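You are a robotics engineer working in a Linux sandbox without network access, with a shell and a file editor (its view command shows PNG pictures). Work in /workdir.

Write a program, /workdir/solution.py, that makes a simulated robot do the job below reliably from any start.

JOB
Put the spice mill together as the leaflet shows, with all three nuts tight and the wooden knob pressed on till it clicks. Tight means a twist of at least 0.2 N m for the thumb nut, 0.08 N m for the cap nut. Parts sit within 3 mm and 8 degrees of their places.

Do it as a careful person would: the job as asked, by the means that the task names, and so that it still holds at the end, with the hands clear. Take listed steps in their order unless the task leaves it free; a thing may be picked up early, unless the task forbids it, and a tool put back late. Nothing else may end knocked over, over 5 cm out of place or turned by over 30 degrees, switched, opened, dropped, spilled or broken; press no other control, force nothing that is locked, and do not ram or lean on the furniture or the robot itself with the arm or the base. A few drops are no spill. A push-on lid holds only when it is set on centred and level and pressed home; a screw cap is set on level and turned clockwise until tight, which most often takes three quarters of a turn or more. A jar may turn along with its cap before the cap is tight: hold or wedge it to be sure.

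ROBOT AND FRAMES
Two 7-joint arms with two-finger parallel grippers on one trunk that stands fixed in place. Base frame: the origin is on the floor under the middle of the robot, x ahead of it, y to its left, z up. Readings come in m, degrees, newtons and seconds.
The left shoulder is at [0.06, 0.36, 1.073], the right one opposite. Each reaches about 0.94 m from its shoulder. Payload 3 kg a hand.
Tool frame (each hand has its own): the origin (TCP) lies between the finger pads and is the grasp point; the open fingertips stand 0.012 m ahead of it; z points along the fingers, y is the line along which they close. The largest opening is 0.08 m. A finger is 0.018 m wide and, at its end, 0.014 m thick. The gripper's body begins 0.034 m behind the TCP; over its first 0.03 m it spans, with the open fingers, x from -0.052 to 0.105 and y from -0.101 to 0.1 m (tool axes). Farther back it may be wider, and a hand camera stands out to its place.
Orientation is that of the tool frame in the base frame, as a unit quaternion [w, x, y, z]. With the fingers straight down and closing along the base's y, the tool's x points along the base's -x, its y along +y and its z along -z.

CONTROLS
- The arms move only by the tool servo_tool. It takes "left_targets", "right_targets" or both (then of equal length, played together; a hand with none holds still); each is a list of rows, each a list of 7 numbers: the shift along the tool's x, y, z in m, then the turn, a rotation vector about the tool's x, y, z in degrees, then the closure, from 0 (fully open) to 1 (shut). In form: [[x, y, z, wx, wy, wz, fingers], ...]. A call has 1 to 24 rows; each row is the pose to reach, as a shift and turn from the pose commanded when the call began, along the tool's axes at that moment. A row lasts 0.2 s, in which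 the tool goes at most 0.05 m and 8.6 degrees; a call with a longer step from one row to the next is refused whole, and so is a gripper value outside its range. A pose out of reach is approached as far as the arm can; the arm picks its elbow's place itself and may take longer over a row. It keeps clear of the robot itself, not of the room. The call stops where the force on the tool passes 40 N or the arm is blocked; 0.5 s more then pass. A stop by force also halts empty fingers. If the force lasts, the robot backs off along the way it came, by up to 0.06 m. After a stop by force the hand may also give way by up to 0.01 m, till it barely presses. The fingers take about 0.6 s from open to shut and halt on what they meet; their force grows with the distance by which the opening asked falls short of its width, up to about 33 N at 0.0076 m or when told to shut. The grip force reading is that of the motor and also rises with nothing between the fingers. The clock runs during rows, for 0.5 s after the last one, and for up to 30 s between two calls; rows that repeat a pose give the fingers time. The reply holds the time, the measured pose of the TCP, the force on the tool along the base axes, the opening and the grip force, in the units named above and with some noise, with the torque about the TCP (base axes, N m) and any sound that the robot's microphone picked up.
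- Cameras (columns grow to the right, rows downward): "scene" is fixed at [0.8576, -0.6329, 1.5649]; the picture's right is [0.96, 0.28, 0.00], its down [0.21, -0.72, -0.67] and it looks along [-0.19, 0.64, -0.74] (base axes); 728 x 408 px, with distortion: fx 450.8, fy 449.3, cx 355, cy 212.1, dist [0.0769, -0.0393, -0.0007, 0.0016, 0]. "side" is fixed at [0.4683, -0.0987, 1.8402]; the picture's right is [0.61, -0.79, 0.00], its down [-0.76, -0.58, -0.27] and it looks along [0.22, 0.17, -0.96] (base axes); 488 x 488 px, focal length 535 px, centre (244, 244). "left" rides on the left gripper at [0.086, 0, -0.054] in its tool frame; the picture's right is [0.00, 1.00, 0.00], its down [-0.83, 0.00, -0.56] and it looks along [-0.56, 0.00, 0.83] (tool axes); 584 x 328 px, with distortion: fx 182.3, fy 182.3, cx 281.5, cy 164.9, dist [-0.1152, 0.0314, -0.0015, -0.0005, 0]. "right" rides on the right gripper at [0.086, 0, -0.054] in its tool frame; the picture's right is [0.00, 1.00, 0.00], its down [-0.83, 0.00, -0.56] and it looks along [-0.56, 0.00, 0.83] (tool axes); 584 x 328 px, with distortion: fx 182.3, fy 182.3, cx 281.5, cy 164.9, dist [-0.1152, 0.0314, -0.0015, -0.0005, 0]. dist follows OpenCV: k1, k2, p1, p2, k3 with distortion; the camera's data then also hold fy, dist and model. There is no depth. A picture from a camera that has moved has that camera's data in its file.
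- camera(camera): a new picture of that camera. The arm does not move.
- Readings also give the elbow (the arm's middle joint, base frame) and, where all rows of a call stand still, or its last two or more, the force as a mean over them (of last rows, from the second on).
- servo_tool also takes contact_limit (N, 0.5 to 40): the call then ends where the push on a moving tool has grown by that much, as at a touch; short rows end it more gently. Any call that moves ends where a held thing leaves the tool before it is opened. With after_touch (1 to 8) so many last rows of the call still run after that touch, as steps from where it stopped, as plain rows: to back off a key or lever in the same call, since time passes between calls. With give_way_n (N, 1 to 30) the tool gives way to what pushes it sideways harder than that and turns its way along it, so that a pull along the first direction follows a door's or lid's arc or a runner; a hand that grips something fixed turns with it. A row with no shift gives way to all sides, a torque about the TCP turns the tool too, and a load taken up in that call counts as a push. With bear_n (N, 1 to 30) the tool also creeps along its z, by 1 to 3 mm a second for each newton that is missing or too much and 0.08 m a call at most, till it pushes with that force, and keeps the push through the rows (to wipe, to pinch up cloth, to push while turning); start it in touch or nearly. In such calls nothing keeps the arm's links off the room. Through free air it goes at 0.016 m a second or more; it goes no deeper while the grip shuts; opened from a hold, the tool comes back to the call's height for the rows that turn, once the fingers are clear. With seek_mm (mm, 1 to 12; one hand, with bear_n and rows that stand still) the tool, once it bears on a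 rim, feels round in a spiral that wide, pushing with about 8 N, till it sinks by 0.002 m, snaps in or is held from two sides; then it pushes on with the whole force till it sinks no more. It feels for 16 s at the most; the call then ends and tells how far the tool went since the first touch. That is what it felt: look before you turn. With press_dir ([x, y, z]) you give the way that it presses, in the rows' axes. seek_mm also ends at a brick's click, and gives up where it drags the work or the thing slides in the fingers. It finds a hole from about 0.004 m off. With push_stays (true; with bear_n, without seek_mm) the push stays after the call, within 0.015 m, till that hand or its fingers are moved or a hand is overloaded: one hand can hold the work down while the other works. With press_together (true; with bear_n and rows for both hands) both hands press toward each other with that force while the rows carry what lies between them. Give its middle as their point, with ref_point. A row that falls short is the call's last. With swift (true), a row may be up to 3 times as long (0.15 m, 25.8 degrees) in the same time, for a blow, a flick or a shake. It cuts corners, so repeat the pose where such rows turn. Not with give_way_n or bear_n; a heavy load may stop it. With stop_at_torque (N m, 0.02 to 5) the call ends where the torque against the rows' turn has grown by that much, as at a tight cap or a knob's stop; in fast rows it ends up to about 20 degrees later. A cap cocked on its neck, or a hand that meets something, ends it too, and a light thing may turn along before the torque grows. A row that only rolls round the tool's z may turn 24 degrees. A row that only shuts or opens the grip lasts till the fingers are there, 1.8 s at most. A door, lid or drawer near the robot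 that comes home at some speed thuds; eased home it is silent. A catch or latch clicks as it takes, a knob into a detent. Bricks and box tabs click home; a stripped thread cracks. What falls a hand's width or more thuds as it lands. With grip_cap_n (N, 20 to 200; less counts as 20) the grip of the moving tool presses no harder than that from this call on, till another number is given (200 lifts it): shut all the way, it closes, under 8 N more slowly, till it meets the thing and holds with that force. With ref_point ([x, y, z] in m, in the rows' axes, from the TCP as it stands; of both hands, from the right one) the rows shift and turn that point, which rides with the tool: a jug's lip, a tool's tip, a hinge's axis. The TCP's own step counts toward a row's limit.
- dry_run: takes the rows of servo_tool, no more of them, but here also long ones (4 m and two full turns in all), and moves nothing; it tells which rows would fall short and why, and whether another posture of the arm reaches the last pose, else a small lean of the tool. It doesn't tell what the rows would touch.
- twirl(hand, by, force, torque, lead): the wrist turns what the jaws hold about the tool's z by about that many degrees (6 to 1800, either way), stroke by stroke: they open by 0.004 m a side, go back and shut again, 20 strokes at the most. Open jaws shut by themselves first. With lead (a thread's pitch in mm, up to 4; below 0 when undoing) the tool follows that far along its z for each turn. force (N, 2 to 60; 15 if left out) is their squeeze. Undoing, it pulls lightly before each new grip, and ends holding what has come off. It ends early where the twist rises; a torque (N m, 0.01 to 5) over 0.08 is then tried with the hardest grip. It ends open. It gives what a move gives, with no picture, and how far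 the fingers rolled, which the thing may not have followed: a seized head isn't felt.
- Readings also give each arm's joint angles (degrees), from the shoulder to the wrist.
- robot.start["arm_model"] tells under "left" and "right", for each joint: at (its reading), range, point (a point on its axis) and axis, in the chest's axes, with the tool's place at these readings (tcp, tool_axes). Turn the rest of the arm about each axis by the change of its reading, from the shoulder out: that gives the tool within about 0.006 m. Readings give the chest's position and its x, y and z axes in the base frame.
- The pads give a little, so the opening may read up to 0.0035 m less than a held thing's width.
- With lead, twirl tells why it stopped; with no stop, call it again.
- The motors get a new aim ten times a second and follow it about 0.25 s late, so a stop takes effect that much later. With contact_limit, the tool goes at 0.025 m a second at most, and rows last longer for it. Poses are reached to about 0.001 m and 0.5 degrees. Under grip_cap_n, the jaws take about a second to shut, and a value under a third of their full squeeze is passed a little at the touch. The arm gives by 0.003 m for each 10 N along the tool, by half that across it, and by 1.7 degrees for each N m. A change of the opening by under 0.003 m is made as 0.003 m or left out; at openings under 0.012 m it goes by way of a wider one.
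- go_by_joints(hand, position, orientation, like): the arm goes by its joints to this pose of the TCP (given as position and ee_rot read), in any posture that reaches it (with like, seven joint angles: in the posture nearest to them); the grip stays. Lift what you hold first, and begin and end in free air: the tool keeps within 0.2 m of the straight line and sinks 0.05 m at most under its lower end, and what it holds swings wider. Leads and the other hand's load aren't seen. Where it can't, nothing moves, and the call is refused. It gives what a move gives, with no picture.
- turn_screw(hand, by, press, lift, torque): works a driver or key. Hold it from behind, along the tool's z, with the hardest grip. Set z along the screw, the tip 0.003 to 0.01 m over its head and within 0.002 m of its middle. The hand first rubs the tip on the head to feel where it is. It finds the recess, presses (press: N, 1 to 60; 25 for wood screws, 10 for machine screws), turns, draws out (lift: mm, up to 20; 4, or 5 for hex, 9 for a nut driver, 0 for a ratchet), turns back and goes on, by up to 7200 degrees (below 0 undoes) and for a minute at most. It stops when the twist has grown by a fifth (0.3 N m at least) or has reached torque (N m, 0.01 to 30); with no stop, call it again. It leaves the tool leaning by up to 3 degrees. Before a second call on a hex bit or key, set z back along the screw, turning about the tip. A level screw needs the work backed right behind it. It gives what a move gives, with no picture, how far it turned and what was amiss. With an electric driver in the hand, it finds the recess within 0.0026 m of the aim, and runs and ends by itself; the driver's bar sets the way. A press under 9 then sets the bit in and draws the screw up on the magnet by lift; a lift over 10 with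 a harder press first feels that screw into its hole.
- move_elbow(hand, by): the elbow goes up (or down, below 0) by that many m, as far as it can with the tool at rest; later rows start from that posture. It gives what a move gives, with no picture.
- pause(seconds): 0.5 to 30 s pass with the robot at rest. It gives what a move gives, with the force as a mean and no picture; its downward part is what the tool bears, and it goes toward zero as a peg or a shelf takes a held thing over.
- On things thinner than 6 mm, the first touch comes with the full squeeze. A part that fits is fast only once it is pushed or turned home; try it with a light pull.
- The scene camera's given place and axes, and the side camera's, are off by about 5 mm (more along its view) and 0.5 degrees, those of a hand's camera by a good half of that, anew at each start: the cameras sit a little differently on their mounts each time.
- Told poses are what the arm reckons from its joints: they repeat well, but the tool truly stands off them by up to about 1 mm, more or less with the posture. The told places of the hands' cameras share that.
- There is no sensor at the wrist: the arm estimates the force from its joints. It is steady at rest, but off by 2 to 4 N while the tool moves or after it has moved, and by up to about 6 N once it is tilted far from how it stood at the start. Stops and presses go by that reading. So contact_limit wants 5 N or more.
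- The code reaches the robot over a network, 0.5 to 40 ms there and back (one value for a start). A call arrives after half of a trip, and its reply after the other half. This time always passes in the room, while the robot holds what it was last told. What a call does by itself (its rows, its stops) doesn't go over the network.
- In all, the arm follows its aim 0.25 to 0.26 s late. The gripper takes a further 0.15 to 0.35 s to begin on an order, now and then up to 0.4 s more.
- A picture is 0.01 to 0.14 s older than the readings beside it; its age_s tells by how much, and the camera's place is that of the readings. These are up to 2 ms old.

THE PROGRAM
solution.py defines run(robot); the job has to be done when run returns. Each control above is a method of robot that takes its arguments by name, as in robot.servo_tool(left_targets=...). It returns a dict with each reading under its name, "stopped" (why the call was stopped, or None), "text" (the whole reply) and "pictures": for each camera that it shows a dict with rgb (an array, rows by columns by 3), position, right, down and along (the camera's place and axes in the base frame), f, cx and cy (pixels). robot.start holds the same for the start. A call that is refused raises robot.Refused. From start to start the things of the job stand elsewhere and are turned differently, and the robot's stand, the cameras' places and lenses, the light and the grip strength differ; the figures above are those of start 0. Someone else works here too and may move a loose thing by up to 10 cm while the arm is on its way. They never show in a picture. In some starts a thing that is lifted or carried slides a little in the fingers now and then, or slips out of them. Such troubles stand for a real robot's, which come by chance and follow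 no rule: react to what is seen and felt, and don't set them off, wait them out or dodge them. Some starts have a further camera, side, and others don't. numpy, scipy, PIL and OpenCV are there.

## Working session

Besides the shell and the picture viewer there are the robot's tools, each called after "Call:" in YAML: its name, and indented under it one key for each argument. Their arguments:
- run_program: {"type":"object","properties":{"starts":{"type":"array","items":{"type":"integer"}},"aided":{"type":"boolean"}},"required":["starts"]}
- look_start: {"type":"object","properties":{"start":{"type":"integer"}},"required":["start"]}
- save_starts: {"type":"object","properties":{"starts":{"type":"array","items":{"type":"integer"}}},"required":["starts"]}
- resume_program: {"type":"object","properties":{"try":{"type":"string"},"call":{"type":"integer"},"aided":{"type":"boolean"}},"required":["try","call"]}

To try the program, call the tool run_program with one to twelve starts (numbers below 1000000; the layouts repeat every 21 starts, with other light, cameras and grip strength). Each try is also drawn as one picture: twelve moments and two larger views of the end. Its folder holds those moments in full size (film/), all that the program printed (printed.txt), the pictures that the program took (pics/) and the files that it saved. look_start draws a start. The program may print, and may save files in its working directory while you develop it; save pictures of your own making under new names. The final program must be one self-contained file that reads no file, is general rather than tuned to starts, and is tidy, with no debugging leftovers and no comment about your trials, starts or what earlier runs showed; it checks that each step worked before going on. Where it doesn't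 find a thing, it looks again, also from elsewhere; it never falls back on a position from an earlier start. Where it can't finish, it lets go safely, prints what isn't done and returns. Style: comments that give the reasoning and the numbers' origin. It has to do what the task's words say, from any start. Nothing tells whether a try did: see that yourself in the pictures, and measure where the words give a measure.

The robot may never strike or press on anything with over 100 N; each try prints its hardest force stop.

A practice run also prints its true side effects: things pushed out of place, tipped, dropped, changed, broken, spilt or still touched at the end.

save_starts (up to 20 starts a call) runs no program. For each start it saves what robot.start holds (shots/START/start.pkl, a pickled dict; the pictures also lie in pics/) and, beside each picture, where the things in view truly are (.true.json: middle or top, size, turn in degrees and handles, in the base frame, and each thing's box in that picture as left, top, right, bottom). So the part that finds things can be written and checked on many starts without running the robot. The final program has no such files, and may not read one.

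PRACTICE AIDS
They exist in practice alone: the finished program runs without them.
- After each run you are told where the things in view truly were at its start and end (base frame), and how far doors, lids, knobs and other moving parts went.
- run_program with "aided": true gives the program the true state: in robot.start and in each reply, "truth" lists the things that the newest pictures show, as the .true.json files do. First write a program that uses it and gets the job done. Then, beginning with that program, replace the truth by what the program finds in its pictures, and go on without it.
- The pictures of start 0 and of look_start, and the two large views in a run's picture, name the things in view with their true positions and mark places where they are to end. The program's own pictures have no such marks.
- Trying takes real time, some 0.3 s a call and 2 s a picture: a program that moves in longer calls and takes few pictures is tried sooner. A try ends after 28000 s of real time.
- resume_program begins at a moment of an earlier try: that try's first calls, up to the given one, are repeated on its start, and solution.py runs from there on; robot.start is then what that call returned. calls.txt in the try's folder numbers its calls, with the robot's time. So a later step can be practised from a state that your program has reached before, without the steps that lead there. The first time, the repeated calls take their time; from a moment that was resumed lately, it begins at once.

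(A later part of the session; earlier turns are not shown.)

```bash
cd /workdir && cat src/a_geom.py | sed -n 95,231p; grep -n "rests" src/*.py
```

```text
    def creases(self, step):
        for radius, z in ((self.r0, self.z0), (self.r1, self.z1)):
            angle = np.linspace(0, 2 * np.pi, max(12, int(2 * np.pi * radius / step)), endpoint=False)
            out = np.c_[np.cos(angle), np.sin(angle), 0 * angle]
            yield self.at + out * radius + Z * z, np.cross(Z, out)

    def outlines(self, eye, step):
        """The two lines along which sight rays from eye graze the side."""
        eye = eye - self.at
        radius = self.r0 + (self.r1 - self.r0) * (eye[2] - self.z0) / (self.z1 - self.z0)
        if abs(radius) < flat(eye):
            for side in (-1, 1):
                out = heading(bearing(eye) + side * np.degrees(np.arccos(radius / flat(eye))))
                yield segment(self.at + out * self.r0 + Z * self.z0, self.at + out * self.r1 + Z * self.z1, step)


class Prism:
    """An upright prism over a convex polygon whose corners run anticlockwise."""

    def __init__(self, corners, z0, z1, cut=False):
        self.corners, self.z0, self.z1, self.cut = np.array(corners, float), z0, z1, cut
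        along = unit(np.roll(self.corners, -1, 0) - self.corners)
        self.normals = np.c_[along[:, 1], -along[:, 0]]
        self.offsets = (self.normals * self.corners).sum(1)

    def depth(self, points):
        out = np.maximum(self.z0 - points[..., 2], points[..., 2] - self.z1)
        for (nx, ny), offset in zip(self.normals, self.offsets):
            out = np.maximum(out, points[..., 0] * nx + points[..., 1] * ny - offset)
        return out

    def creases(self, step):
        for a, b in zip(self.corners, np.roll(self.corners, -1, 0)):
            yield segment([*a, self.z0], [*b, self.z0], step)
            yield segment([*a, self.z1], [*b, self.z1], step)
            yield segment([*a, self.z0], [*a, self.z1], step)

    def outlines(self, eye, step):
        return ()


def segment(a, b, step):
    a, b = np.array(a, float), np.array(b, float)
    count = max(2, int(np.linalg.norm(b - a) / step))
    return a + np.outer((np.arange(count) + 0.5) / count, b - a), np.tile(unit(b - a), (count, 1))


def box(x0, x1, y0, y1, z0, z1, cut=False):
    return Prism([(x0, y0), (x1, y0), (x1, y1), (x0, y1)], z0, z1, cut)


def hexagon(across_flats, z0, z1, cut=False):
    """A hexagon with two flats facing along x, as on all keyed parts of the mill."""
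    return Prism([heading(30 + 60 * k)[:2] * across_flats / np.sqrt(3) for k in range(6)], z0, z1, cut)


class Shape:
    """A solid made by adding and cutting pieces in turn, with the edges that a camera can see on it."""

    def __init__(self, *pieces, step=1.2):
        self.pieces, self.step = pieces, step
        points, tangents = (np.vstack(c) for c in zip(*(c for p in pieces for c in p.creases(step))))
        # The share of a small circle round an edge that lies in the solid tells a sharp crease from
        # a shallow one, and both from lines that are buried or in the air.
        a = unit(np.cross(tangents, [0.3, 0.2, 1.0]))
        angle = (np.arange(24)[:, None, None] + 0.37) * np.pi / 12
        ring = points + 0.3 * (a * np.cos(angle) + np.cross(tangents, a) * np.sin(angle))
        share = (self.depth(ring) < 0).mean(0)
        real = (share > 0.05) & (share < 0.95) & (abs(share - 0.5) > 0.03)
        self.points, self.tangents, self.sharp = points[real], tangents[real], abs(share[real] - 0.5) > 0.15
        self.low, self.high = self.points.min(0), self.points.max(0)
        # Points 4 mm apart all over the surface, and across its openings.
        grid = np.stack(np.meshgrid(*(np.arange(a - 1, b + 3, 4.0) for a, b in zip(self.low, self.high))), -1).reshape(-1, 3)
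        grid = grid[abs(self.depth(grid)) <= 2]
        slope = unit(np.stack([self.depth(grid + 0.05 * e) - self.depth(grid - 0.05 * e) for e in (X, Y, Z)], 1))
        self.skin = np.vstack([grid - slope * self.depth(grid)[:, None], self.points[::2]])

    def depth(self, points):
        out = np.full(points.shape[:-1], 1e6)
        for piece in self.pieces:
            out = np.maximum(out, -piece.depth(points)) if piece.cut else np.minimum(out, piece.depth(points))
        return out

    @cached_property
    def corners(self):
        """For each added piece, points whose hull it is."""
        return [np.vstack([line for line, _ in piece.creases(self.step)]) for piece in self.pieces if not piece.cut]

    @cached_property
    def walls(self):
        """The skin without the points that lie across openings."""
        return self.skin[(self.depth(self.skin + np.array(list(itertools.product((-0.4, 0.4), repeat=3)))[:, None]) < 0).any(0)]

    @cached_property
    def middle(self):
        """The centre of gravity."""
        grid = self.low + (self.high - self.low) * (np.indices((40, 40, 40)).reshape(3, -1).T + 0.5) / 40
        return grid[self.depth(grid) < 0].mean(0)

    def blocks(self, points, eye, margin=-0.12):
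        """Whether the solid, grown by margin, stands between each of points and eye."""
        rays = unit(eye - points) + 1e-9
        ends = (np.stack([self.low - 2 - margin, self.high + 2 + margin])[:, None] - points) / rays
        near = np.maximum(ends.min(0).max(1), 0.5)
        far = np.minimum(ends.max(0).min(1), np.linalg.norm(eye - points, axis=1))
        blocked, crossing = np.zeros(len(points), bool), far > near
        steps = near[crossing] + (far - near)[crossing] * np.linspace(0, 1, 48)[:, None] ** 1.7
        blocked[crossing] = (self.depth(points[crossing] + steps[..., None] * rays[crossing]) < margin).any(0)
        return blocked

    def edges(self, eye):
        """Points and tangents of the sharp creases and the outlines that are seen from eye."""
        behind = self.points + unit(self.points - eye) * np.array([0.5, 1.5])[:, None, None]
        wanted = self.sharp | (self.depth(behind) > 0).all(0)
        points, tangents = [self.points[wanted]], [self.tangents[wanted]]
        for piece in self.pieces:
            if not piece.cut:
                for line, along in piece.outlines(eye, self.step):
                    bare = abs(self.depth(line)) < 0.05
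                    points.append(line[bare])
                    tangents.append(along[bare])
        points, tangents = np.vstack(points), np.vstack(tangents)
        seen = ~self.blocks(points, eye)
        return points[seen], tangents[seen]


def rests(shape, period):
    """The ways in which shape can lie on a table, least tilted first, as poses with its middle over the origin."""
    found, points = [], shape.points - shape.middle
    for toward in range(0, min(period, 271), 90):
        turns = [turn(Y, tilt) @ turn(Z, -toward) for tilt in range(-8, 189)]
        height = np.array([-(points @ R[2]).min() for R in turns])
        # A rest is a least height of the middle, which a tilt of 8 degrees either way raises by a hundredth or more.
        found += [Pose(Z * height[i] - turns[i] @ shape.middle, turns[i]) for i in range(8, 189)
                  if height[i] == height[i - 8:i + 9].min() and min(height[i - 8], height[i + 8]) > 1.011 * height[i]]
    found.sort(key=lambda rest: rest.lean)
    return [rest for i, rest in enumerate(found) if all(rest.R[2] @ other.R[2] < 0.97 for other in found[:i])]
src/a_geom.py:221:def rests(shape, period):
src/e_plan.py:39:    def rests(self):
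src/e_plan.py:40:        return [rest for rest in rests(self.shape, self.period) if rest.lean < 170 or not self.reversible]
src/e_plan.py:45:        sloping = [self.rests[0].turned(Y, slope) for slope in (-22, -14, -7, 7, 14, 22) if self.long]
src/e_plan.py:46:        return [*(pose.shifted(-Z * pose(self.shape.points)[:, 2].min()) for pose in sloping), *(self.rests[0].shifted(Z * up) for up in (13, 23))]
src/f_find.py:119:    def ranked(self, rests, near=None):
src/f_find.py:124:        found = judged((pose, rest in self.part.props) for rest in rests for pose in self.guesses(rest, near))
src/f_find.py:132:    def best(self, rests, near=None):
src/f_find.py:133:        return next(iter(self.ranked(rests, near)), (0, None))
src/h_eyes.py:59:            merit, pose = search.best(self.case.rests[:1])
src/h_eyes.py:75:        merit, pose = Search(views, part, self.hiding(part)).best(part.rests + part.props, spot)
src/h_eyes.py:86:        merit, pose = (0, None) if part.astray or part.shape is SHAFT else search.best(part.rests[:1])
src/h_eyes.py:92:            for merit, pose in sorted(search.ranked(part.rests + part.props[-1:] * part.long), key=lambda found: flat(found[1].p - near) / 2000 - found[0]):
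src/i_hands.py:58:        """The turns about the line of a pinch that take a fallen part from pose to one of its rests, the best first:
src/i_hands.py:61:        for ((arm, hold), costs), rest in itertools.product(grips(self.arms, part, pose, cloud, fallen_holds(part, pose)).items(), part.rests):
src/i_hands.py:262:        """What has a missing part's colour but fits none of its rests most likely leans on a neighbour.
```

```bash
cd /workdir && cat src/j_job.py
```

```text
def spiral(step, rings):
    """Offsets round a point, nearest first."""
    return [heading(360 * (k + 0.5 * ring) / (6 * ring)) * step * ring for ring in range(1, rings + 1) for k in range(6 * ring)]


class Job(Hands):
    """The steps of the leaflet."""

    def draw_case(self):
        """Nuts are turned by the upright left hand, which reaches 795 mm from its shoulder. While a stud stands farther off,
        slide the case nearer by the wall beside the drawer's slot: pulled higher up, it would tip."""
        def reach(shift):
            hovers = self.case.pose([[STUDS[0], 0, 216], [STUDS[1], 0, 216], [0, 0, 248]])
            return max(stretch(self.arms[0].shoulder, Pose(point + shift, pointing(0))) for point in hovers)

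        for _ in range(3):
            if reach(0) < 714:
                return
            case, fixed = self.case.pose, cKDTree(self.cloud(self.case, *self.movable()))
            plate, out = case(CASE.skin[CASE.skin[:, 2] < 30]), -case.R[:, 1]
            shifts = (heading(way) * by for by in range(6, 130, 3) for way in (160, 170, 150, 180, 190, 200))
            shift = next((shift for shift in shifts if reach(shift) < 709 and fixed.query(plate + shift)[0].min() > 5), None)
            if shift is None:
                break
            # At these tilts the fingers get so far into the slot, under its upper edge.
            pinch = [case @ Pose([x, depth - 52, 30.7], pointing(90, tilt)) for x in (-45.4, 45.4) for tilt, depth in ((55, 8), (50, 6))]
            options = [(0, arm, 56, [tool, tool.shifted(shift), tool.shifted(shift + out * 30)]) for arm in self.arms for tool in pinch]
            arm, _, grip = self.open_way(self.case, options, np.vstack([plate + shift * share for share in (0.3, 0.6, 1, 1.3)]), out)
            self.note("draw", arm, shift, 0, grip)
            arm.fingers(56)
            self.travel(arm, (case @ grip).shifted(out * 45 + Z * 20), case @ grip, (case @ grip).shifted(shift + out * 45))
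            self.see_case(arm.look())
            grip = self.case.pose @ grip
            if arm.move(grip.shifted(out * 30), grip, step=5, contact_limit=7):
                # The case takes 14 N or more to slide, and lags by the arm's give. A slight lift takes some weight off it.
                arm.fingers(0)
                if arm.move(grip.shifted(Z * 1.5), step=1, contact_limit=15):
                    arm.move(grip.shifted(shift + 5 * unit(shift) + Z * 1.5), step=2, contact_limit=33)
                arm.fingers(56)
                self.note("drawn", arm, shift, arm.pose.p - grip.p)
                self.move_case(self.case.pose.shifted((arm.pose.p - grip.p) * [1, 1, 0] - 2 * unit(shift)))
            arm.withdraw(out * 30)
            arm.withdraw(out * 15 + Z * 20)
            self.see_case(self.overlook(arm, 60), 12)
        if reach(0) >= 714:
            raise Mishap("the case stands too far off")

    def gauge(self, arm, level):
        """Find how far the shaft has slid down in the fingers, which pictures show poorly: stand it on the point level."""
        tool = Pose(level, (arm.pose @ arm.held).R) @ arm.held.inverse()
        above = tool.shifted(Z * 45)
        arm.move(arm.pose.shifted(Z * (above.p[2] - arm.pose.p[2])), above, step=5, contact_limit=10)
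        slid = self.lower(arm, tool)
        self.note("gauge", arm, slid)
        arm.held = arm.pose.inverse() @ (arm.pose @ arm.held).shifted(-Z * slid)
        arm.move(arm.pose.shifted(Z * 30))

    def feel_in(self, arm, goal, level=None):
        """Lower the held part to goal. Where it catches, try again a little to the side or, if it is keyed, turned.
        With level, a flat place near by, first make sure that it has not just slid in the fingers."""
        part = arm.load
        tool = goal.shifted(Z * part.short) @ arm.held.inverse()
        lift = 13 if part.shape is KNOB else 2  # the crank's end springs back up
        rings = 5 if part.taken_from.lean > 12 else 3  # a shaft that was taken from the table may lean in the fingers
        over, lowest, trials = part.entry + 2 - part.short - lift, np.inf, [(np.zeros(3), 0)]
        for _ in range(100):
            offset, spin = trials.pop(0)
            aim = tool.turned(Z, spin, goal.p).shifted(offset)
            arm.settle(aim.shifted(Z * (over + lift)), 0.5)
            over = self.lower(arm, aim)
            self.note("insert", arm, part, over + part.short, offset, spin)
            if part.shape is KNOB and offset.any() and over < -1.7:
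                break  # the crank doesn't hold it back: it has gone down beside the pin
            if over < 0.6 * (part.ledge - part.short):
                return
            if level is not None:
                self.gauge(arm, level)
                return self.feel_in(arm, goal)
            if over < lowest - 3:
                # The fits leave half a millimetre all round, which steps of 0.9 mm can't miss.
                keyed = part.shape in (CONE, CRANK) and over + part.short < part.ledge + 6
                lowest, trials = over, [(offset, spin + by) for by in (10, -10, 20, -20, 30) if keyed] + [(offset + by, spin) for by in spiral(0.9, rings)]
            arm.move(arm.pose.shifted(Z * lift))
            if not trials:
                break
        raise Mishap(f"the {part.name} does not go onto its place")

    def mount(self, part):
        """Bring part down the shaft, a stud or the crank's pin to its seat."""
        if part.seated:
            return
        goal = self.case.pose @ self.seat_of(part)
        if part.shape is CRANK:
            goal = min((goal.turned(Z, spin) for spin in (0, -60, 60)), key=lambda goal: self.fence(goal)[0])
        plan = self.fetch(part, goal.shifted(Z * part.short))
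        arm = plan.arm
        tool = plan.goal @ arm.held.inverse()
        hover = tool.shifted(Z * (part.entry + 8 - part.short))
        self.travel(arm, hover.shifted(Z * 16), tool)
        arm.move(hover, step=5, contact_limit=7)
        self.sight(arm)
        # Of all the turns at which the part fits, take the nearest to how it is held.
        seat = self.case.pose @ self.seat_of(part)
        spin = (arm.pose @ arm.held).yaw - seat.yaw
        self.feel_in(arm, seat.turned(Z, spin - wrap(spin, 60 if part.shape is CRANK else part.period)),
                     self.case.pose([0, -41, 84]) if part.shape is SHAFT else None)
        self.release(arm)
        self.inspect(arm, part, expected=True)
        if not part.seated:
            raise Mishap(f"the {part.name} is not down on its place")
        if part.shape is CONE:
            self.parts["shaft"].pose = Pose.upright(self.parts["shaft"].pose.p, part.pose.yaw)

    def slide_in(self, drawer):
        """Slide the drawer most of the way into its slot."""
        def tool(across, out, up, tip=0):
            return self.case.pose @ drawer.seat.shifted([across, -out, up]).turned(X, tip) @ arm.held.inverse()

        if drawer.seated:
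            return
        case = self.case.pose
        lane = np.vstack([(case @ drawer.seat.shifted(-Y * out))(DRAWER.skin) for out in (120, 92, 52)])
        self.clear_way(lane, drawer)
        arm = self.fetch(drawer, case @ drawer.seat.shifted(-Y * 14), -case.R[:, 1], lane).arm
        self.travel(arm, tool(0, 90, 12), tool(0, 90, 0), tool(0, 0, 0))
        self.sight(arm)
        # The slot is hardly 1.5 mm higher than the drawer, so its far end, tipped down by a degree, rides in on the base plate.
        for across, up in ((0, 0), (0.9, 0), (-0.9, 0), (0, -1), (0, 1), (1.8, 0), (-1.8, 0), (1, -1), (-1, -1), (1, 1), (-1, 1), (0, 2), (0, -2)):
            arm.settle(tool(across, 86, up + 0.8, -1), 0.5)
            entered = arm.move(tool(across, 72, up + 0.8, -1), step=2.5, contact_limit=6)
            self.note("slide", arm, drawer, entered, across, up)
            if arm.lost:
                raise Mishap("the drawer was lost")
            # The fingers stand 10 mm ahead of the drawer's front panel, so they let go 14 mm out.
            for _ in range(3 * entered):
                if arm.move(tool(across, 14, up + 0.2), step=4, contact_limit=7):
                    break
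            self.note("slid", arm, drawer, (self.case.pose @ drawer.seat).inverse()((arm.pose @ arm.held).p))
            if flat(arm.pose.p - tool(across, 14, 0).p) < 20:
                drawer.seated = True
                return self.release(arm, -case.R[:, 1], 40)
        arm.move(tool(0, 90, 2), step=4, contact_limit=10)
        raise Mishap("the drawer does not go into its slot")

    def push_home(self, drawer):
        """Push the drawer's front panel, on both sides of its knob, until the case stops it."""
        into, touch = self.case.pose.R[:, 1], drawer.seat @ Pose([0, -25.5, 36], pointing(90, 45))
        arm = min(self.arms, key=lambda arm: strain(arm, self.case.pose @ touch) + 5 * (arm not in self.working))
        arm.fingers(36)
        self.travel(arm, (self.case.pose @ touch).shifted(-into * 50), self.case.pose @ touch)
        self.see_case(arm.look())
        home = self.case.pose @ touch
        for _ in range(3):
            arm.move(home.shifted(into * 3), step=3, contact_limit=6)
            out = (home.p - arm.pose.p) @ into
            self.note("pushed", arm, drawer, out)
            arm.move(arm.pose.shifted(-into * 8))
            if out < 1.5:
                break
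        drawer.pose = (self.case.pose @ drawer.seat).shifted(-into * max(out, 0))
        arm.withdraw(-into * 20)
        if out > 2.5:
            raise Mishap("the drawer is not home")

    def over_nut(self, nut, toward, alone=True):
        """Bring the upright left hand's open fingers round nut, with the camera toward that bearing."""
        arm = self.arms[0]
        arm.fingers(36)
        tool = Pose(nut.pose([0, 0, 17]), pointing(toward))
        (self.travel if alone else self.go)(arm, tool.shifted(Z * 43), tool)
        self.see_case(arm.look())
        self.confirm(arm, nut, 2.5)
        tool = Pose(nut.pose([0, 0, 17]), tool.R)
        if not arm.move(tool, step=5, contact_limit=7):
            raise Mishap(f"the fingers did not get round the {nut.name}")
        arm.settle(tool, 0.4)
        return arm

    def run_down(self, arm, nut, least, stroke):
        """Turn nut down its thread, 6 turns of 1 mm, until the twist has twice in a row passed least (N m)."""
        upright, stops, begun = arm.pose.R, 0, nut.turned
        while stops < 2 or nut.turned < 1800:
            if stops > 3 or nut.turned > max(begun, 2160) + 2400:
                raise Mishap(f"the {nut.name} does not come tight")
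            # A third more than least is asked, and a tenth more if the grip or the crank's hexagon won't bear that.
            # While the nut runs freely a light squeeze does, which drags the mill about less.
            arm.reply = self.robot.twirl(hand=arm.name, by=float(np.clip(2050 - nut.turned, 90, stroke)), lead=1.0,
                                         force=15 if nut.turned < 2000 else 60, torque=least * (1.35 if nut.turned < 3300 else 1.1))
            self.note("twirl", arm, nut.turned)
            stops = stops + 1 if "torque asked" in str(arm.reply["stopped"]) else 0
            nut.turned += max(arm.reply.get("fingers rolled", 0), 10)
            nut.pose = Pose([*nut.pose.p[:2], TABLE + nut.seat.p[2] + max(6 - nut.turned / 360, 0)])
            arm.move(Pose(nut.pose([0, 0, 17]), upright), contact_limit=10)
        arm.withdraw(Z * 45)

    def tighten_thumb_nut(self, nut):
        self.run_down(self.over_nut(nut, bearing(nut.pose.p - self.arms[0].shoulder) + 130), nut, 0.2, 900)

    def fence(self, crank):
        """The cost and the pose of the right hand round the end of a crank at that pose. Its wrist bends best
        at 45 degrees to the line from its shoulder, and up to 24 degrees off the crank its fingertips clear the bar."""
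        shoulder = self.arms[1].shoulder
        poses = {skew: Pose.upright(crank([85, 0, -2]), crank.yaw + skew) @ Pose(X * 5, pointing(0, -55)) for skew in range(-24, 25, 4)}
        return min(((abs(wrap(pose.yaw - bearing(shoulder - crank.p) - 45)) / 5 + abs(skew) / 10 + max(stretch(shoulder, pose) - 690, 0), pose)
                    for skew, pose in poses.items()), key=lambda option: option[0])

    def tighten_cap_nut(self, cap):
        """The shaft would turn along with the cap nut, so the right hand has the crank's end between its fingers.
        It comes from the side and low: until the cap nut is down, that end hangs by up to 19 mm."""
        right, crank = self.arms[1], self.parts["crank"]
        right.fingers(70)
        self.find_crank(right)
        fence = self.fence(crank.pose)[1]
        out = heading(fence.yaw)
        self.travel(right, fence.shifted(out * 25 + Z * 40), fence)
        if not right.move(fence, step=5, contact_limit=7):
            raise Mishap("the fingers did not get round the crank")
        right.fingers(26)
        self.note("fenced", right)
        self.working = list(self.arms)
        # Strokes of a quarter turn keep the two hands' cameras apart.
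        self.run_down(self.over_nut(cap, fence.yaw + 225, alone=False), cap, 0.08, 90)
        right.fingers(50)
        right.withdraw(out * 40)

    def aim(self, crank):
        """Carry the crank's end, by its pin or its knob, round until it points along the bridge, as on the leaflet."""
        def grasped(hold, by=0.0):
            return crank.pose.turned(Z, by) @ hold.tool

        knob = self.parts["knob"]
        self.find_crank(self.working[0])
        by, cloud = wrap(self.case.pose.yaw - crank.pose.yaw), self.cloud(crank, knob)
        width, height = (25.8, 41) if knob.seated else (5.9, 27)
        holds = [hold for toward in ALL_ROUND for hold in pinches(width, (85, 0, height), (35, 25), [0], toward)]
        cost, arm, hold = min(((hold.cost + max(effort(arm, grasped(hold, angle), width + 16, cloud) for angle in (0, by / 2, by)), arm, hold)
                               for arm in self.arms for hold in holds), key=lambda option: option[0])
        self.note("aim", arm, by, cost)
        if cost == np.inf:
            raise Mishap("no hand can get at the crank")
        for tolerance in (1, 1.3, 2, 4):  # a degree is 1.5 mm at the knob
            arm.fingers(width + 16)
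            self.travel(arm, grasped(hold).shifted(Z * 35), grasped(hold), grasped(hold, by))
            self.see_crank(self.see_case(arm.look()), 5)
            by = wrap(self.case.pose.yaw - crank.pose.yaw)
            self.note("aim", by)
            if abs(by) < tolerance:
                return
            if not arm.move(grasped(hold), step=5, contact_limit=7):
                raise Mishap("the fingers did not get round the crank's end")
            arm.fingers(0)
            # The shaft lags by the 10 degrees of slack in the crank's hexagon; going past the mark and back lines it up too.
            stops = [0, by - 10, by + 10, by] if abs(by) > 6 else [0, by]
            arm.play([grasped(hold, angle) for a, b in zip(stops, stops[1:]) for angle in np.linspace(a, b, int(abs(b - a) / 3) + 2)[1:]], contact_limit=15)
            arm.settle(grasped(hold, by), 0.4)
            self.turn_crank(crank.pose.turned(Z, wrap(arm.winding(arm.pose) - arm.winding(grasped(hold)))))
            self.note("aimed", arm)
            arm.fingers(width + 16)
            arm.withdraw(Z * 35)
        raise Mishap("the crank does not stay where it is turned")

    def set_knob(self, knob):
        """Turn the crank to its place and put the knob on. The knob and its shadow hide the pin, so that is measured beforehand."""
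        if knob.pose is not None and not self.over_seat(knob):
            self.aim(self.parts["crank"])
        self.arms[0].heard = self.arms[1].heard = ""
        self.mount(knob)

    def press(self, knob):
        """Press on the knob's top with the shut fingertips until it clicks; in a grip it would slide first."""
        crank, arm = self.parts["crank"], self.arms[1]
        arm.fingers(0)
        self.find_crank(arm)
        # The tilted fingertips' lowest edge lies along the crank, because the knob's top leans out by 6 mm as the crank gives.
        touch, outward = on_edge(knob.pose([0, 0, 38]), pointing(crank.pose.yaw + 90, 25)), crank.pose.R[:, 0]
        self.travel(arm, touch.shifted(Z * 15), touch)
        arm.move(touch.shifted(Z * 2), step=5, contact_limit=7)
        way = [touch.shifted(outward * min(depth / 2, 6) - Z * depth) for depth in range(0, 34, 2)]
        for force in (22, 30, 34):
            if not any("snap" in each.heard for each in self.arms):
                arm.play(way, contact_limit=force)
                self.note("press", arm, arm.pose.p - touch.p)
                arm.move(way[6], touch.shifted(Z * 2), step=3)
        arm.withdraw(Z * 30)
        if not any("snap" in each.heard for each in self.arms):
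            raise Mishap("the knob did not click")

    def let_go(self):
        """Put back what is held, take note of what was lost, and lift the open hands."""
        for arm in list(self.working):
            arm.reply = self.robot.pause(seconds=0.5)
            part = arm.load
            if part and not arm.lost:
                if part.shape is SHAFT and part.taken_from.lean < 12:
                    self.travel(arm, part.taken_from.shifted(Z * 50) @ arm.held.inverse())
                    self.confirm(arm, self.parts["holder"], 8)
                    self.feel_in(arm, Pose(self.parts["holder"].pose([0, 0, 7]), part.taken_from.R), self.parts["holder"].pose([18, 0, 26]))
                    self.release(arm)
                else:
                    self.set_down(arm, part.taken_from)
                part.astray = True
                continue
            if part:
                arm.load, part.pose, part.astray = None, arm.pose @ arm.held, True
                if not self.over_seat(part):
                    part.pose = None
            arm.fingers(arm.width + 8)
            if arm.pose.p[2] < 1000:
                arm.withdraw(Z * 45)

    def attempt(self, step, *things):
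        """Do a step. After a mishap, look the table over anew and try again."""
        self.arms[0].stalls = self.arms[1].stalls = 0
        for self.setbacks in range(8):
            try:
                if self.setbacks:
                    self.let_go()
                    self.stir()
                if self.setbacks or self.ground is None:
                    self.survey()
                step(*things)
                return True
            except Exception as mishap:  # also a refused call, or a fit that a poor picture has left without edges
                self.note("mishap", mishap)
                print(f"setback: {mishap}")
        return False

    def steps(self):
        """What is to be done, in the leaflet's order: a description, a method and its arguments."""
        part = self.parts
        yield "bring the case within reach", self.draw_case
        yield "slide the drawer in", self.slide_in, part["drawer"]
        yield "push the drawer home", self.push_home, part["drawer"]
        for name in ("shaft", "cone", "ring", "hopper", "bridge", "bush", "thumb nut", "second thumb nut"):
            yield f"mount the {name}", self.mount, part[name]
        for name in ("second thumb nut", "thumb nut"):
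            yield f"tighten the {name}", self.tighten_thumb_nut, part[name]
        for name in ("spacer", "crank", "cap nut"):
            yield f"mount the {name}", self.mount, part[name]
        yield "tighten the cap nut", self.tighten_cap_nut, part["cap nut"]
        yield "set the knob on", self.set_knob, part["knob"]
        yield "press the knob home", self.press, part["knob"]
        yield "turn the crank along the bridge", self.aim, part["crank"]

    def finish(self):
        """Leave with empty hands, clear of the table."""
        for _ in range(3):
            try:
                self.let_go()
                return [self.park(arm) for arm in list(self.working)]
            except Exception as mishap:
                print(f"setback: {mishap}")


def run(robot):
    job = Job(robot)
    steps = list(job.steps())
    while steps and job.attempt(*steps[0][1:]):
        job.note("done", steps[0])
        steps.pop(0)
    job.finish()
    print("not done: " + "; ".join(step[0] for step in steps) if steps else "the spice mill is put together")
```

```bash
cd /workdir && cat src/h_eyes.py
```

```text
def eye_pose(target, distance, toward, tilt):
    """The tool's pose that puts target in the middle of the hand camera's picture."""
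    R = pointing(toward, tilt)
    return Pose(target - R @ (CAMERA.p + CAMERA.R[:, 2] * distance), R)


class Eyes(Bench):
    """Finding things with the hands' cameras."""

    # A thing that is there has a merit of 0.6 to 0.9, a chance likeness or a shadow one of 0.5 at most.
    FOUND = 0.52

    def __init__(self, robot):
        super().__init__(robot)
        self.calibrated, self.ground = False, None  # ground: where things have stood, so that there is table for sure
        self.setbacks = 0  # the failed attempts at the step in hand
        self.glimpses = []  # where something had a missing part's colour but not its outline: merit, part and pose

    def view_from(self, arm, pose):
        """A picture from pose, or from as near it as reach and room allow."""
        cloud = self.cloud(arm.load)
        while stretch(arm.shoulder, pose) > 700 or self.clearance(arm, pose, cloud) < 15:
            pose = pose.shifted(-5 * heading(bearing(pose.p - arm.shoulder)) if stretch(arm.shoulder, pose) > 700 else Z * 5)
        self.travel(arm, pose)
        return arm.look()

    def sweep(self, arm):
        """Six views of the arm's half of the table from 300 mm over it. Each setback shifts them, to see round what hid a thing."""
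        aside = (0, 45, -45)[self.setbacks % 3]
        ys = [55 + arm.side * out + aside for out in (350, 205, 60)]
        arm.fingers(80)
        return [self.view_from(arm, Pose([x, y, 975], pointing(0, tilt))) for x, tilt, row in ((676, 20, ys), (780, 35, ys[::-1])) for y in row]

    def calibrate(self, arm, sweep):
        """Find how the arm's camera truly sits on its mount. Four views of the case with the wrist turned
        differently tell its shift; those of the sweep, which have the case off to one side, tell its roll."""
        case, out = self.case.pose, bearing(self.case.pose.p - arm.shoulder)
        views = [self.view_from(arm, eye_pose(case([0, 0, 100]), distance, out + twist * arm.side, tilt))
                 for twist, tilt, distance in ((0, 45, 200), (0, 20, 220), (90, 0, 210), (180, 0, 210))]
        for view in views:
            view.camera = view.told
        # Each view alone finds the case off by the camera's shift, turned as the camera was.
        seen = [fit([view], CASE, case, [*on_top(10), ("slide", Z, 10)])[0].p for view in views]
        solution = np.linalg.lstsq(np.vstack([np.c_[np.eye(3, 2), -view.told.R] for view in views]), np.concatenate(seen - Z * TABLE), rcond=None)[0]
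        mount, case, _ = fit_mount(views, Pose(solution[2:]), CASE, Pose([*solution[:2], TABLE], case.R), (2.5, 1.5, 1.0))
        arm.mount, case, quality = fit_mount(views + sweep, mount, CASE, case, (4, 2.5, 1.5, 1.0, 0.8))
        self.note("mount", arm, case, quality)
        if quality < 0.6:
            raise Mishap("the case was not seen well")
        self.move_case(case)
        return views

    def find_case(self, views):
        search = Search(views, self.case, [(part.shape, part.pose) for part in self.standing() if part.shape is LEAFLET or part.seated])
        merit, pose = search.judge(self.case.pose) if self.calibrated else (0, None)
        if merit < self.FOUND:
            merit, pose = search.best(self.case.rests[:1])
        self.note("found", self.case, merit, pose)
        if merit < 0.3:
            raise Mishap("the case was not found")
        # From above it looks the same both ways round; the drawer's slot is on the side that can be worked from.
        self.move_case(pose.turned(Z, 180 * (pose.R[0, 1] < 0)))

    def examine(self, part, near):
        """Find out how part lies, from three close views of the place near."""
        arm = min(self.arms, key=lambda arm: flat(near - arm.shoulder) + 60 * (arm not in self.working))
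        out, spot = bearing(near - arm.shoulder), np.array([*near[:2], TABLE])
        arm.fingers(80)
        # A long part needs more distance. Each setback turns the three stations round, and the hand's shadow with them.
        distance = 215 if part.long else 160 + 15 * (self.setbacks % 3)
        views = [self.view_from(arm, eye_pose(spot + heading(out + way + 35 * max(self.setbacks - 1, 0)) * distance / 3, distance, out, 38))
                 for way in (180, 75, -75)]
        merit, pose = Search(views, part, self.hiding(part)).best(part.rests + part.props, spot)
        self.note("examined", part, merit, pose, views)
        # In the hand's shadow steel, above all the shaft, is nearly as grey as the table. The longer it is missed, the less is asked.
        least = self.FOUND - {"rod": 0.14, "steel": 0.04 * np.clip(self.setbacks - 1, 1, 3)}.get(part.material, 0)
        part.pose, part.astray = (pose, False) if merit > least else (None, True)
        if least >= merit > 0.35:
            self.glimpses.append((merit, part, pose))

    def find(self, views, part):
        """Look for part all over the table. What may have fallen over, or is in doubt, gets a closer look."""
        search, examined = Search(views, part, self.hiding(part)), []
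        merit, pose = (0, None) if part.astray or part.shape is SHAFT else search.best(part.rests[:1])
        if merit > self.FOUND + 0.04:
            part.pose = pose
        else:
            # What is lost most likely lies between where it was taken and the mill.
            near = self.case.pose.p if part.taken_from is None else (self.case.pose.p + part.taken_from.p) / 2
            for merit, pose in sorted(search.ranked(part.rests + part.props[-1:] * part.long), key=lambda found: flat(found[1].p - near) / 2000 - found[0]):
                spot = pose(part.shape.middle)
                if part.pose is None and merit > 0.2 and len(examined) < 3 and all(flat(spot - other) > 40 for other in examined):
                    examined.append(spot)
                    self.examine(part, spot)
        self.note("found", part, merit, part.pose)

    def survey(self):
        """Look over the whole table, and take the place of everything that isn't mounted anew."""
        sweeps = {arm: self.sweep(arm) for arm in self.arms[::-1]}
        views = [view for sweep in sweeps.values() for view in sweep]
        self.note("survey", views)
        self.find_case(views)
        if not self.calibrated:
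            ahead = [self.calibrate(arm, sweeps[arm])[0] for arm in self.arms]
            self.parts["leaflet"].pose = find_leaflet(ahead + [view for sweep in sweeps.values() for view in sweep[3:]], [(CASE, self.case.pose)])
            self.calibrated = True
        for part in self.loose():
            if self.over_seat(part):
                self.inspect(self.working[0], part)
        wanted = [part for part in self.parts.values() if part.material and part is not self.case and not part.seated]
        for part in wanted:
            if part.pose is not None and not self.over_seat(part):
                part.astray |= part.tipped
                merit, pose = Search(views, part, self.hiding(part)).judge(part.pose)
                self.note("found", part, merit, pose)
                part.pose = pose if merit > self.FOUND + 0.04 and not part.astray else None
        # What is astray comes last, when all else is accounted for.
        for part in sorted(wanted, key=lambda part: part.astray):
            if part.pose is None and part.shape is SHAFT and self.parts["holder"].pose is not None:
                standing = self.parts["holder"].pose.shifted(Z * 7)
                merit, pose = Search(views, part, self.hiding(part)).judge(standing)
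                self.note("found", part, merit, pose)
                part.pose, part.astray = (standing, False) if merit > 0.3 else (None, True)
            if part.pose is None:
                self.find(views, part)
            if part.pose is None and part.entry and part.taken_from:
                self.inspect(self.working[0], part)
        missing = [part.name for part in wanted if part.pose is None]
        if missing and self.setbacks < 3:
            raise Mishap(f"not found: {', '.join(missing)}")
        self.ground = self.ground or Delaunay(self.cloud(self.parts["leaflet"])[::20, :2])

    def confirm(self, arm, part, reach):
        """Look at part from where the hand is, and take its place from that picture."""
        holder = self.parts["holder"]
        if part.shape is SHAFT and not part.tipped and holder.pose is not None and flat(part.pose.p - holder.pose.p) < 10:
            # Seen from its end, the bright shaft has many edges that are alike; its holder shows better where it stands.
            self.confirm(arm, holder, reach)
            part.pose = Pose(holder.pose([0, 0, 7]), part.pose.R)
            return
        view, middle, guesses, freedoms = arm.look(), part.pose(part.shape.middle), [part.pose], on_top(reach)
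        if part.period >= 90 or 12 < part.pose.lean < 168 or part.period == 60 and reach > 3:
            freedoms.append(("spin", Z, reach, middle))
        if reach > 3 and not part.tipped and part.shape is CONE:
            guesses = [part.pose.turned(Z, spin) for spin in (0, -15, 15, 30)]
        if reach > 3 and not part.tipped and part.shape is CRANK:  # from afar its two ends look alike
            guesses.append(part.pose.turned(Z, 180, part.pose([41.5, 0, 0])))
        hiding = self.hiding(part, 130)
        pose, quality = fit_best(view, part.shape, guesses, freedoms, hiding)
        if reach > 3 and part.tipped:  # steps of like length also match when shifted by one
            pose, quality = max((pose, quality), fit([view], part.shape, part.pose, [*on_top(1.5), ("spin", Z, 4, middle)], hiding), key=lambda found: found[1])
        self.note("confirm", view, part, pose, quality)
        # Bright steel shows its edges poorly. A poor view is believed sooner where the part has just been seen or found anew.
        if quality < max(0.5 - 0.08 * (part.material in ("steel", "rod")) - 0.1 * (reach < 2) - 0.06 * self.setbacks, 0.3):
            part.astray = not part.seated and part.taken_from is not None
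            raise Mishap(f"the {part.name} is not where it was")
        part.pose = pose

    def see_case(self, view, reach=3, hiding=()):
        """Take the case's place anew, as this view has it."""
        case, quality = fit([view], CASE, self.case.pose, on_top(reach, reach / 2), [*hiding, *self.hiding(self.case, 100)])
        self.note("case", case.p - self.case.pose.p, case.yaw - self.case.pose.yaw, quality)
        if quality < 0.55:
            raise Mishap("the case is not where it was")
        self.move_case(case)
        return view

    def sight(self, arm):
        """Measure the held part and the case in one picture, so that the camera's own errors cancel."""
        part, view, tool = arm.load, arm.look(), arm.pose
        pads, guess = unit(tool.R[:, 1] * [1, 1, 0]), tool @ arm.held
        along = 1 if part.shape is SHAFT and part.taken_from.lean < 12 else 3  # its holder has told where it is
        freedoms = [("slide", np.cross(pads, Z), along), ("slide", pads, 1)] + [("spin", Z, 2)] * (part.shape in (CRANK, BRIDGE, DRAWER))
        if part.shape is CONE:
            # It tapers by 1 in 3, so the jaws' width tells how far it has slid down in them.
            guess = guess.shifted(Z * 3 * min(arm.width - arm.girth + 0.3, 0))
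            pose, quality = fit_best(view, CONE, [guess.turned(Z, spin) for spin in (0, -15, 15, 30)], [*freedoms, ("spin", Z, 8)])
            self.note("sight", view, arm, pose, quality, pose, quality)
        else:
            pose, quality = fit([view], part.shape, guess, freedoms)
            # Its height shows only in its size, so a slide in the fingers is believed only where it fits clearly better.
            # The bridge may then also hang askew, and would jam on the studs.
            others = [("spin", pads, 8, tool.p)] if part.shape is BRIDGE else freedoms[1:]
            slid, slid_quality = fit([view], part.shape, guess.shifted(-Z * 3), [freedoms[0], *others, ("slide", Z, 6)])
            self.note("sight", view, arm, pose, quality, slid, slid_quality)
            if (slid.p[2] < pose.p[2] - 3 or slid.lean > 2) and slid_quality > quality + 0.12:
                pose, quality = slid, slid_quality
        if part.shape is SHAFT:  # only from so near does the small hexagon show how it is turned
            top, _ = fit_best(view, SHAFT_TOP, [pose.turned(Z, spin) for spin in range(-30, 30, 10)],
                              [("slide", np.cross(pads, Z), 1.5), ("slide", pads, 1), ("spin", Z, 5), ("slide", Z, 1.5)])
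            self.note("shaft yaw", wrap(top.yaw - pose.yaw), _)
            pose = pose.turned(Z, top.yaw - pose.yaw)
        arm.held = tool.inverse() @ pose
        if quality < 0.3:
            raise Mishap(f"the {part.name} sits askew in the fingers")
        self.see_case(view, 4, [(part.shape, pose)])

    def overlook(self, arm, height):
        """A view of the mill at that height, from 30 degrees off the vertical and clear of the fingers."""
        out = bearing(self.case.pose.p - arm.shoulder) + (25 + 15 * (self.setbacks % 2)) * arm.side
        return self.view_from(arm, eye_pose(self.case.pose([0, 0, max(height, 110)]) - heading(out) * 70, 170, out, 45))

    def fit_crank(self, view, pose, reach, freedom, hiding):
        """Fit the crank on the shaft, turned by up to reach from pose. Its far end droops by 1.5 degrees under the
        tight cap nut, and by up to 13 before. After a setback it may have been swung anywhere."""
        loose = self.parts["cap nut"].turned < 2000
        spins = range(0, 360, 10) if self.setbacks and reach > 10 else range(-(reach // 10) * 10, reach + 1, 10)
        guesses = [pose.turned(pose.R[:, 1], 6.5 if loose else 1.5).turned(Z, spin) for spin in spins]
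        return max((fit([view], CRANK, guess, [("spin", Z, 5), *[("spin", guess.R[:, 1], 7.5)] * loose, freedom(guess)], hiding)
                    for guess in guesses), key=lambda found: found[1])

    def inspect(self, arm, part, expected=False):
        """See how high part has come to rest over its seat; it counts as seated, as caught higher up, or as astray.
        A part that is there shows two thirds or more of its edges. What lies round an empty seat shows up to 0.58
        of them, and the ring's hexagonal seat 0.78; that matters little if the part has just been put there."""
        view = self.see_case(self.overlook(arm, part.seat.p[2]))
        if part.shape is KNOB and self.parts["crank"].seated:
            self.see_crank(view, 20, [(KNOB, self.case.pose @ self.seat_of(part))])
        # A nut stays on the start of its thread until it is turned, and the knob on its catch until it is pressed.
        seat = self.case.pose @ self.seat_of(part)
        rest = Pose.upright(seat.p + Z * {NUT: 6, CAP: 6, KNOB: 3}.get(part.shape, 0), (seat if part.pose is None else part.pose).yaw)
        hiding = [(other.shape, other.pose) for other in self.standing(part) if other.seated or other is self.case]
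        if part.shape is CRANK:
            pose, quality = self.fit_crank(view, rest.shifted(Z * 6), 20, lambda _: ("slide", Z, 8), hiding)
        else:
            # It has some play to the side. Along the line of sight, that can't be told from height.
            freedoms = on_top(1.5) if part.shape is KNOB else [("slide", unit(np.cross(Z, rest.p - view.camera.p)), 1.5)]
            freedoms += [("spin", Z, 30)] * (part.shape is RING)
            pose, quality = fit([view], part.shape, rest, [("slide", Z, 3), *freedoms], hiding)
            raised, raised_quality = fit([view], part.shape, rest.shifted(Z * 6), [("slide", Z, 14), *freedoms], hiding)
            if raised_quality > quality + 0.08:
                pose, quality = raised, raised_quality
        high = pose.p[2] - rest.p[2]
        self.note("inspect", view, part, pose, high, quality)
        part.astray = quality < (0.52 if expected else 0.8 if part.shape is RING else 0.62) or high < -7
        part.seated = not part.astray and high < {CRANK: 7, SHAFT: 2}.get(part.shape, 4.5)
        part.pose = None if part.astray else Pose.upright(rest.p + Z * high * (not part.seated), pose.yaw)

    def turn_crank(self, pose):
        """Take a new pose of the mounted crank; the knob goes along."""
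        self.parts["crank"].pose, knob = pose, self.parts["knob"]
        if knob.seated:
            knob.pose = self.case.pose @ self.seat_of(knob)

    def see_crank(self, view, reach, hiding=()):
        """Take the mounted crank's turn anew, and its slack on the shaft."""
        crank = self.parts["crank"]
        hiding = [*hiding, *((part.shape, part.pose) for part in self.standing(crank) if part.seated and part.pose.p[2] > crank.pose.p[2] + 5)]
        centred = Pose(self.case.pose(crank.seat.p), crank.pose.R)
        pose, quality = self.fit_crank(view, centred, reach, lambda guess: ("slide", heading(guess.yaw), 1), hiding)
        self.note("confirm", view, crank, pose, quality)
        if quality < 0.5:
            raise Mishap("the crank is not where it was")
        self.turn_crank(Pose.upright(pose.p, pose.yaw))

    def find_crank(self, arm):
        """Look from the side how the mounted crank is turned."""
        self.see_crank(self.see_case(self.overlook(arm, self.parts["crank"].seat.p[2])), 20)
```

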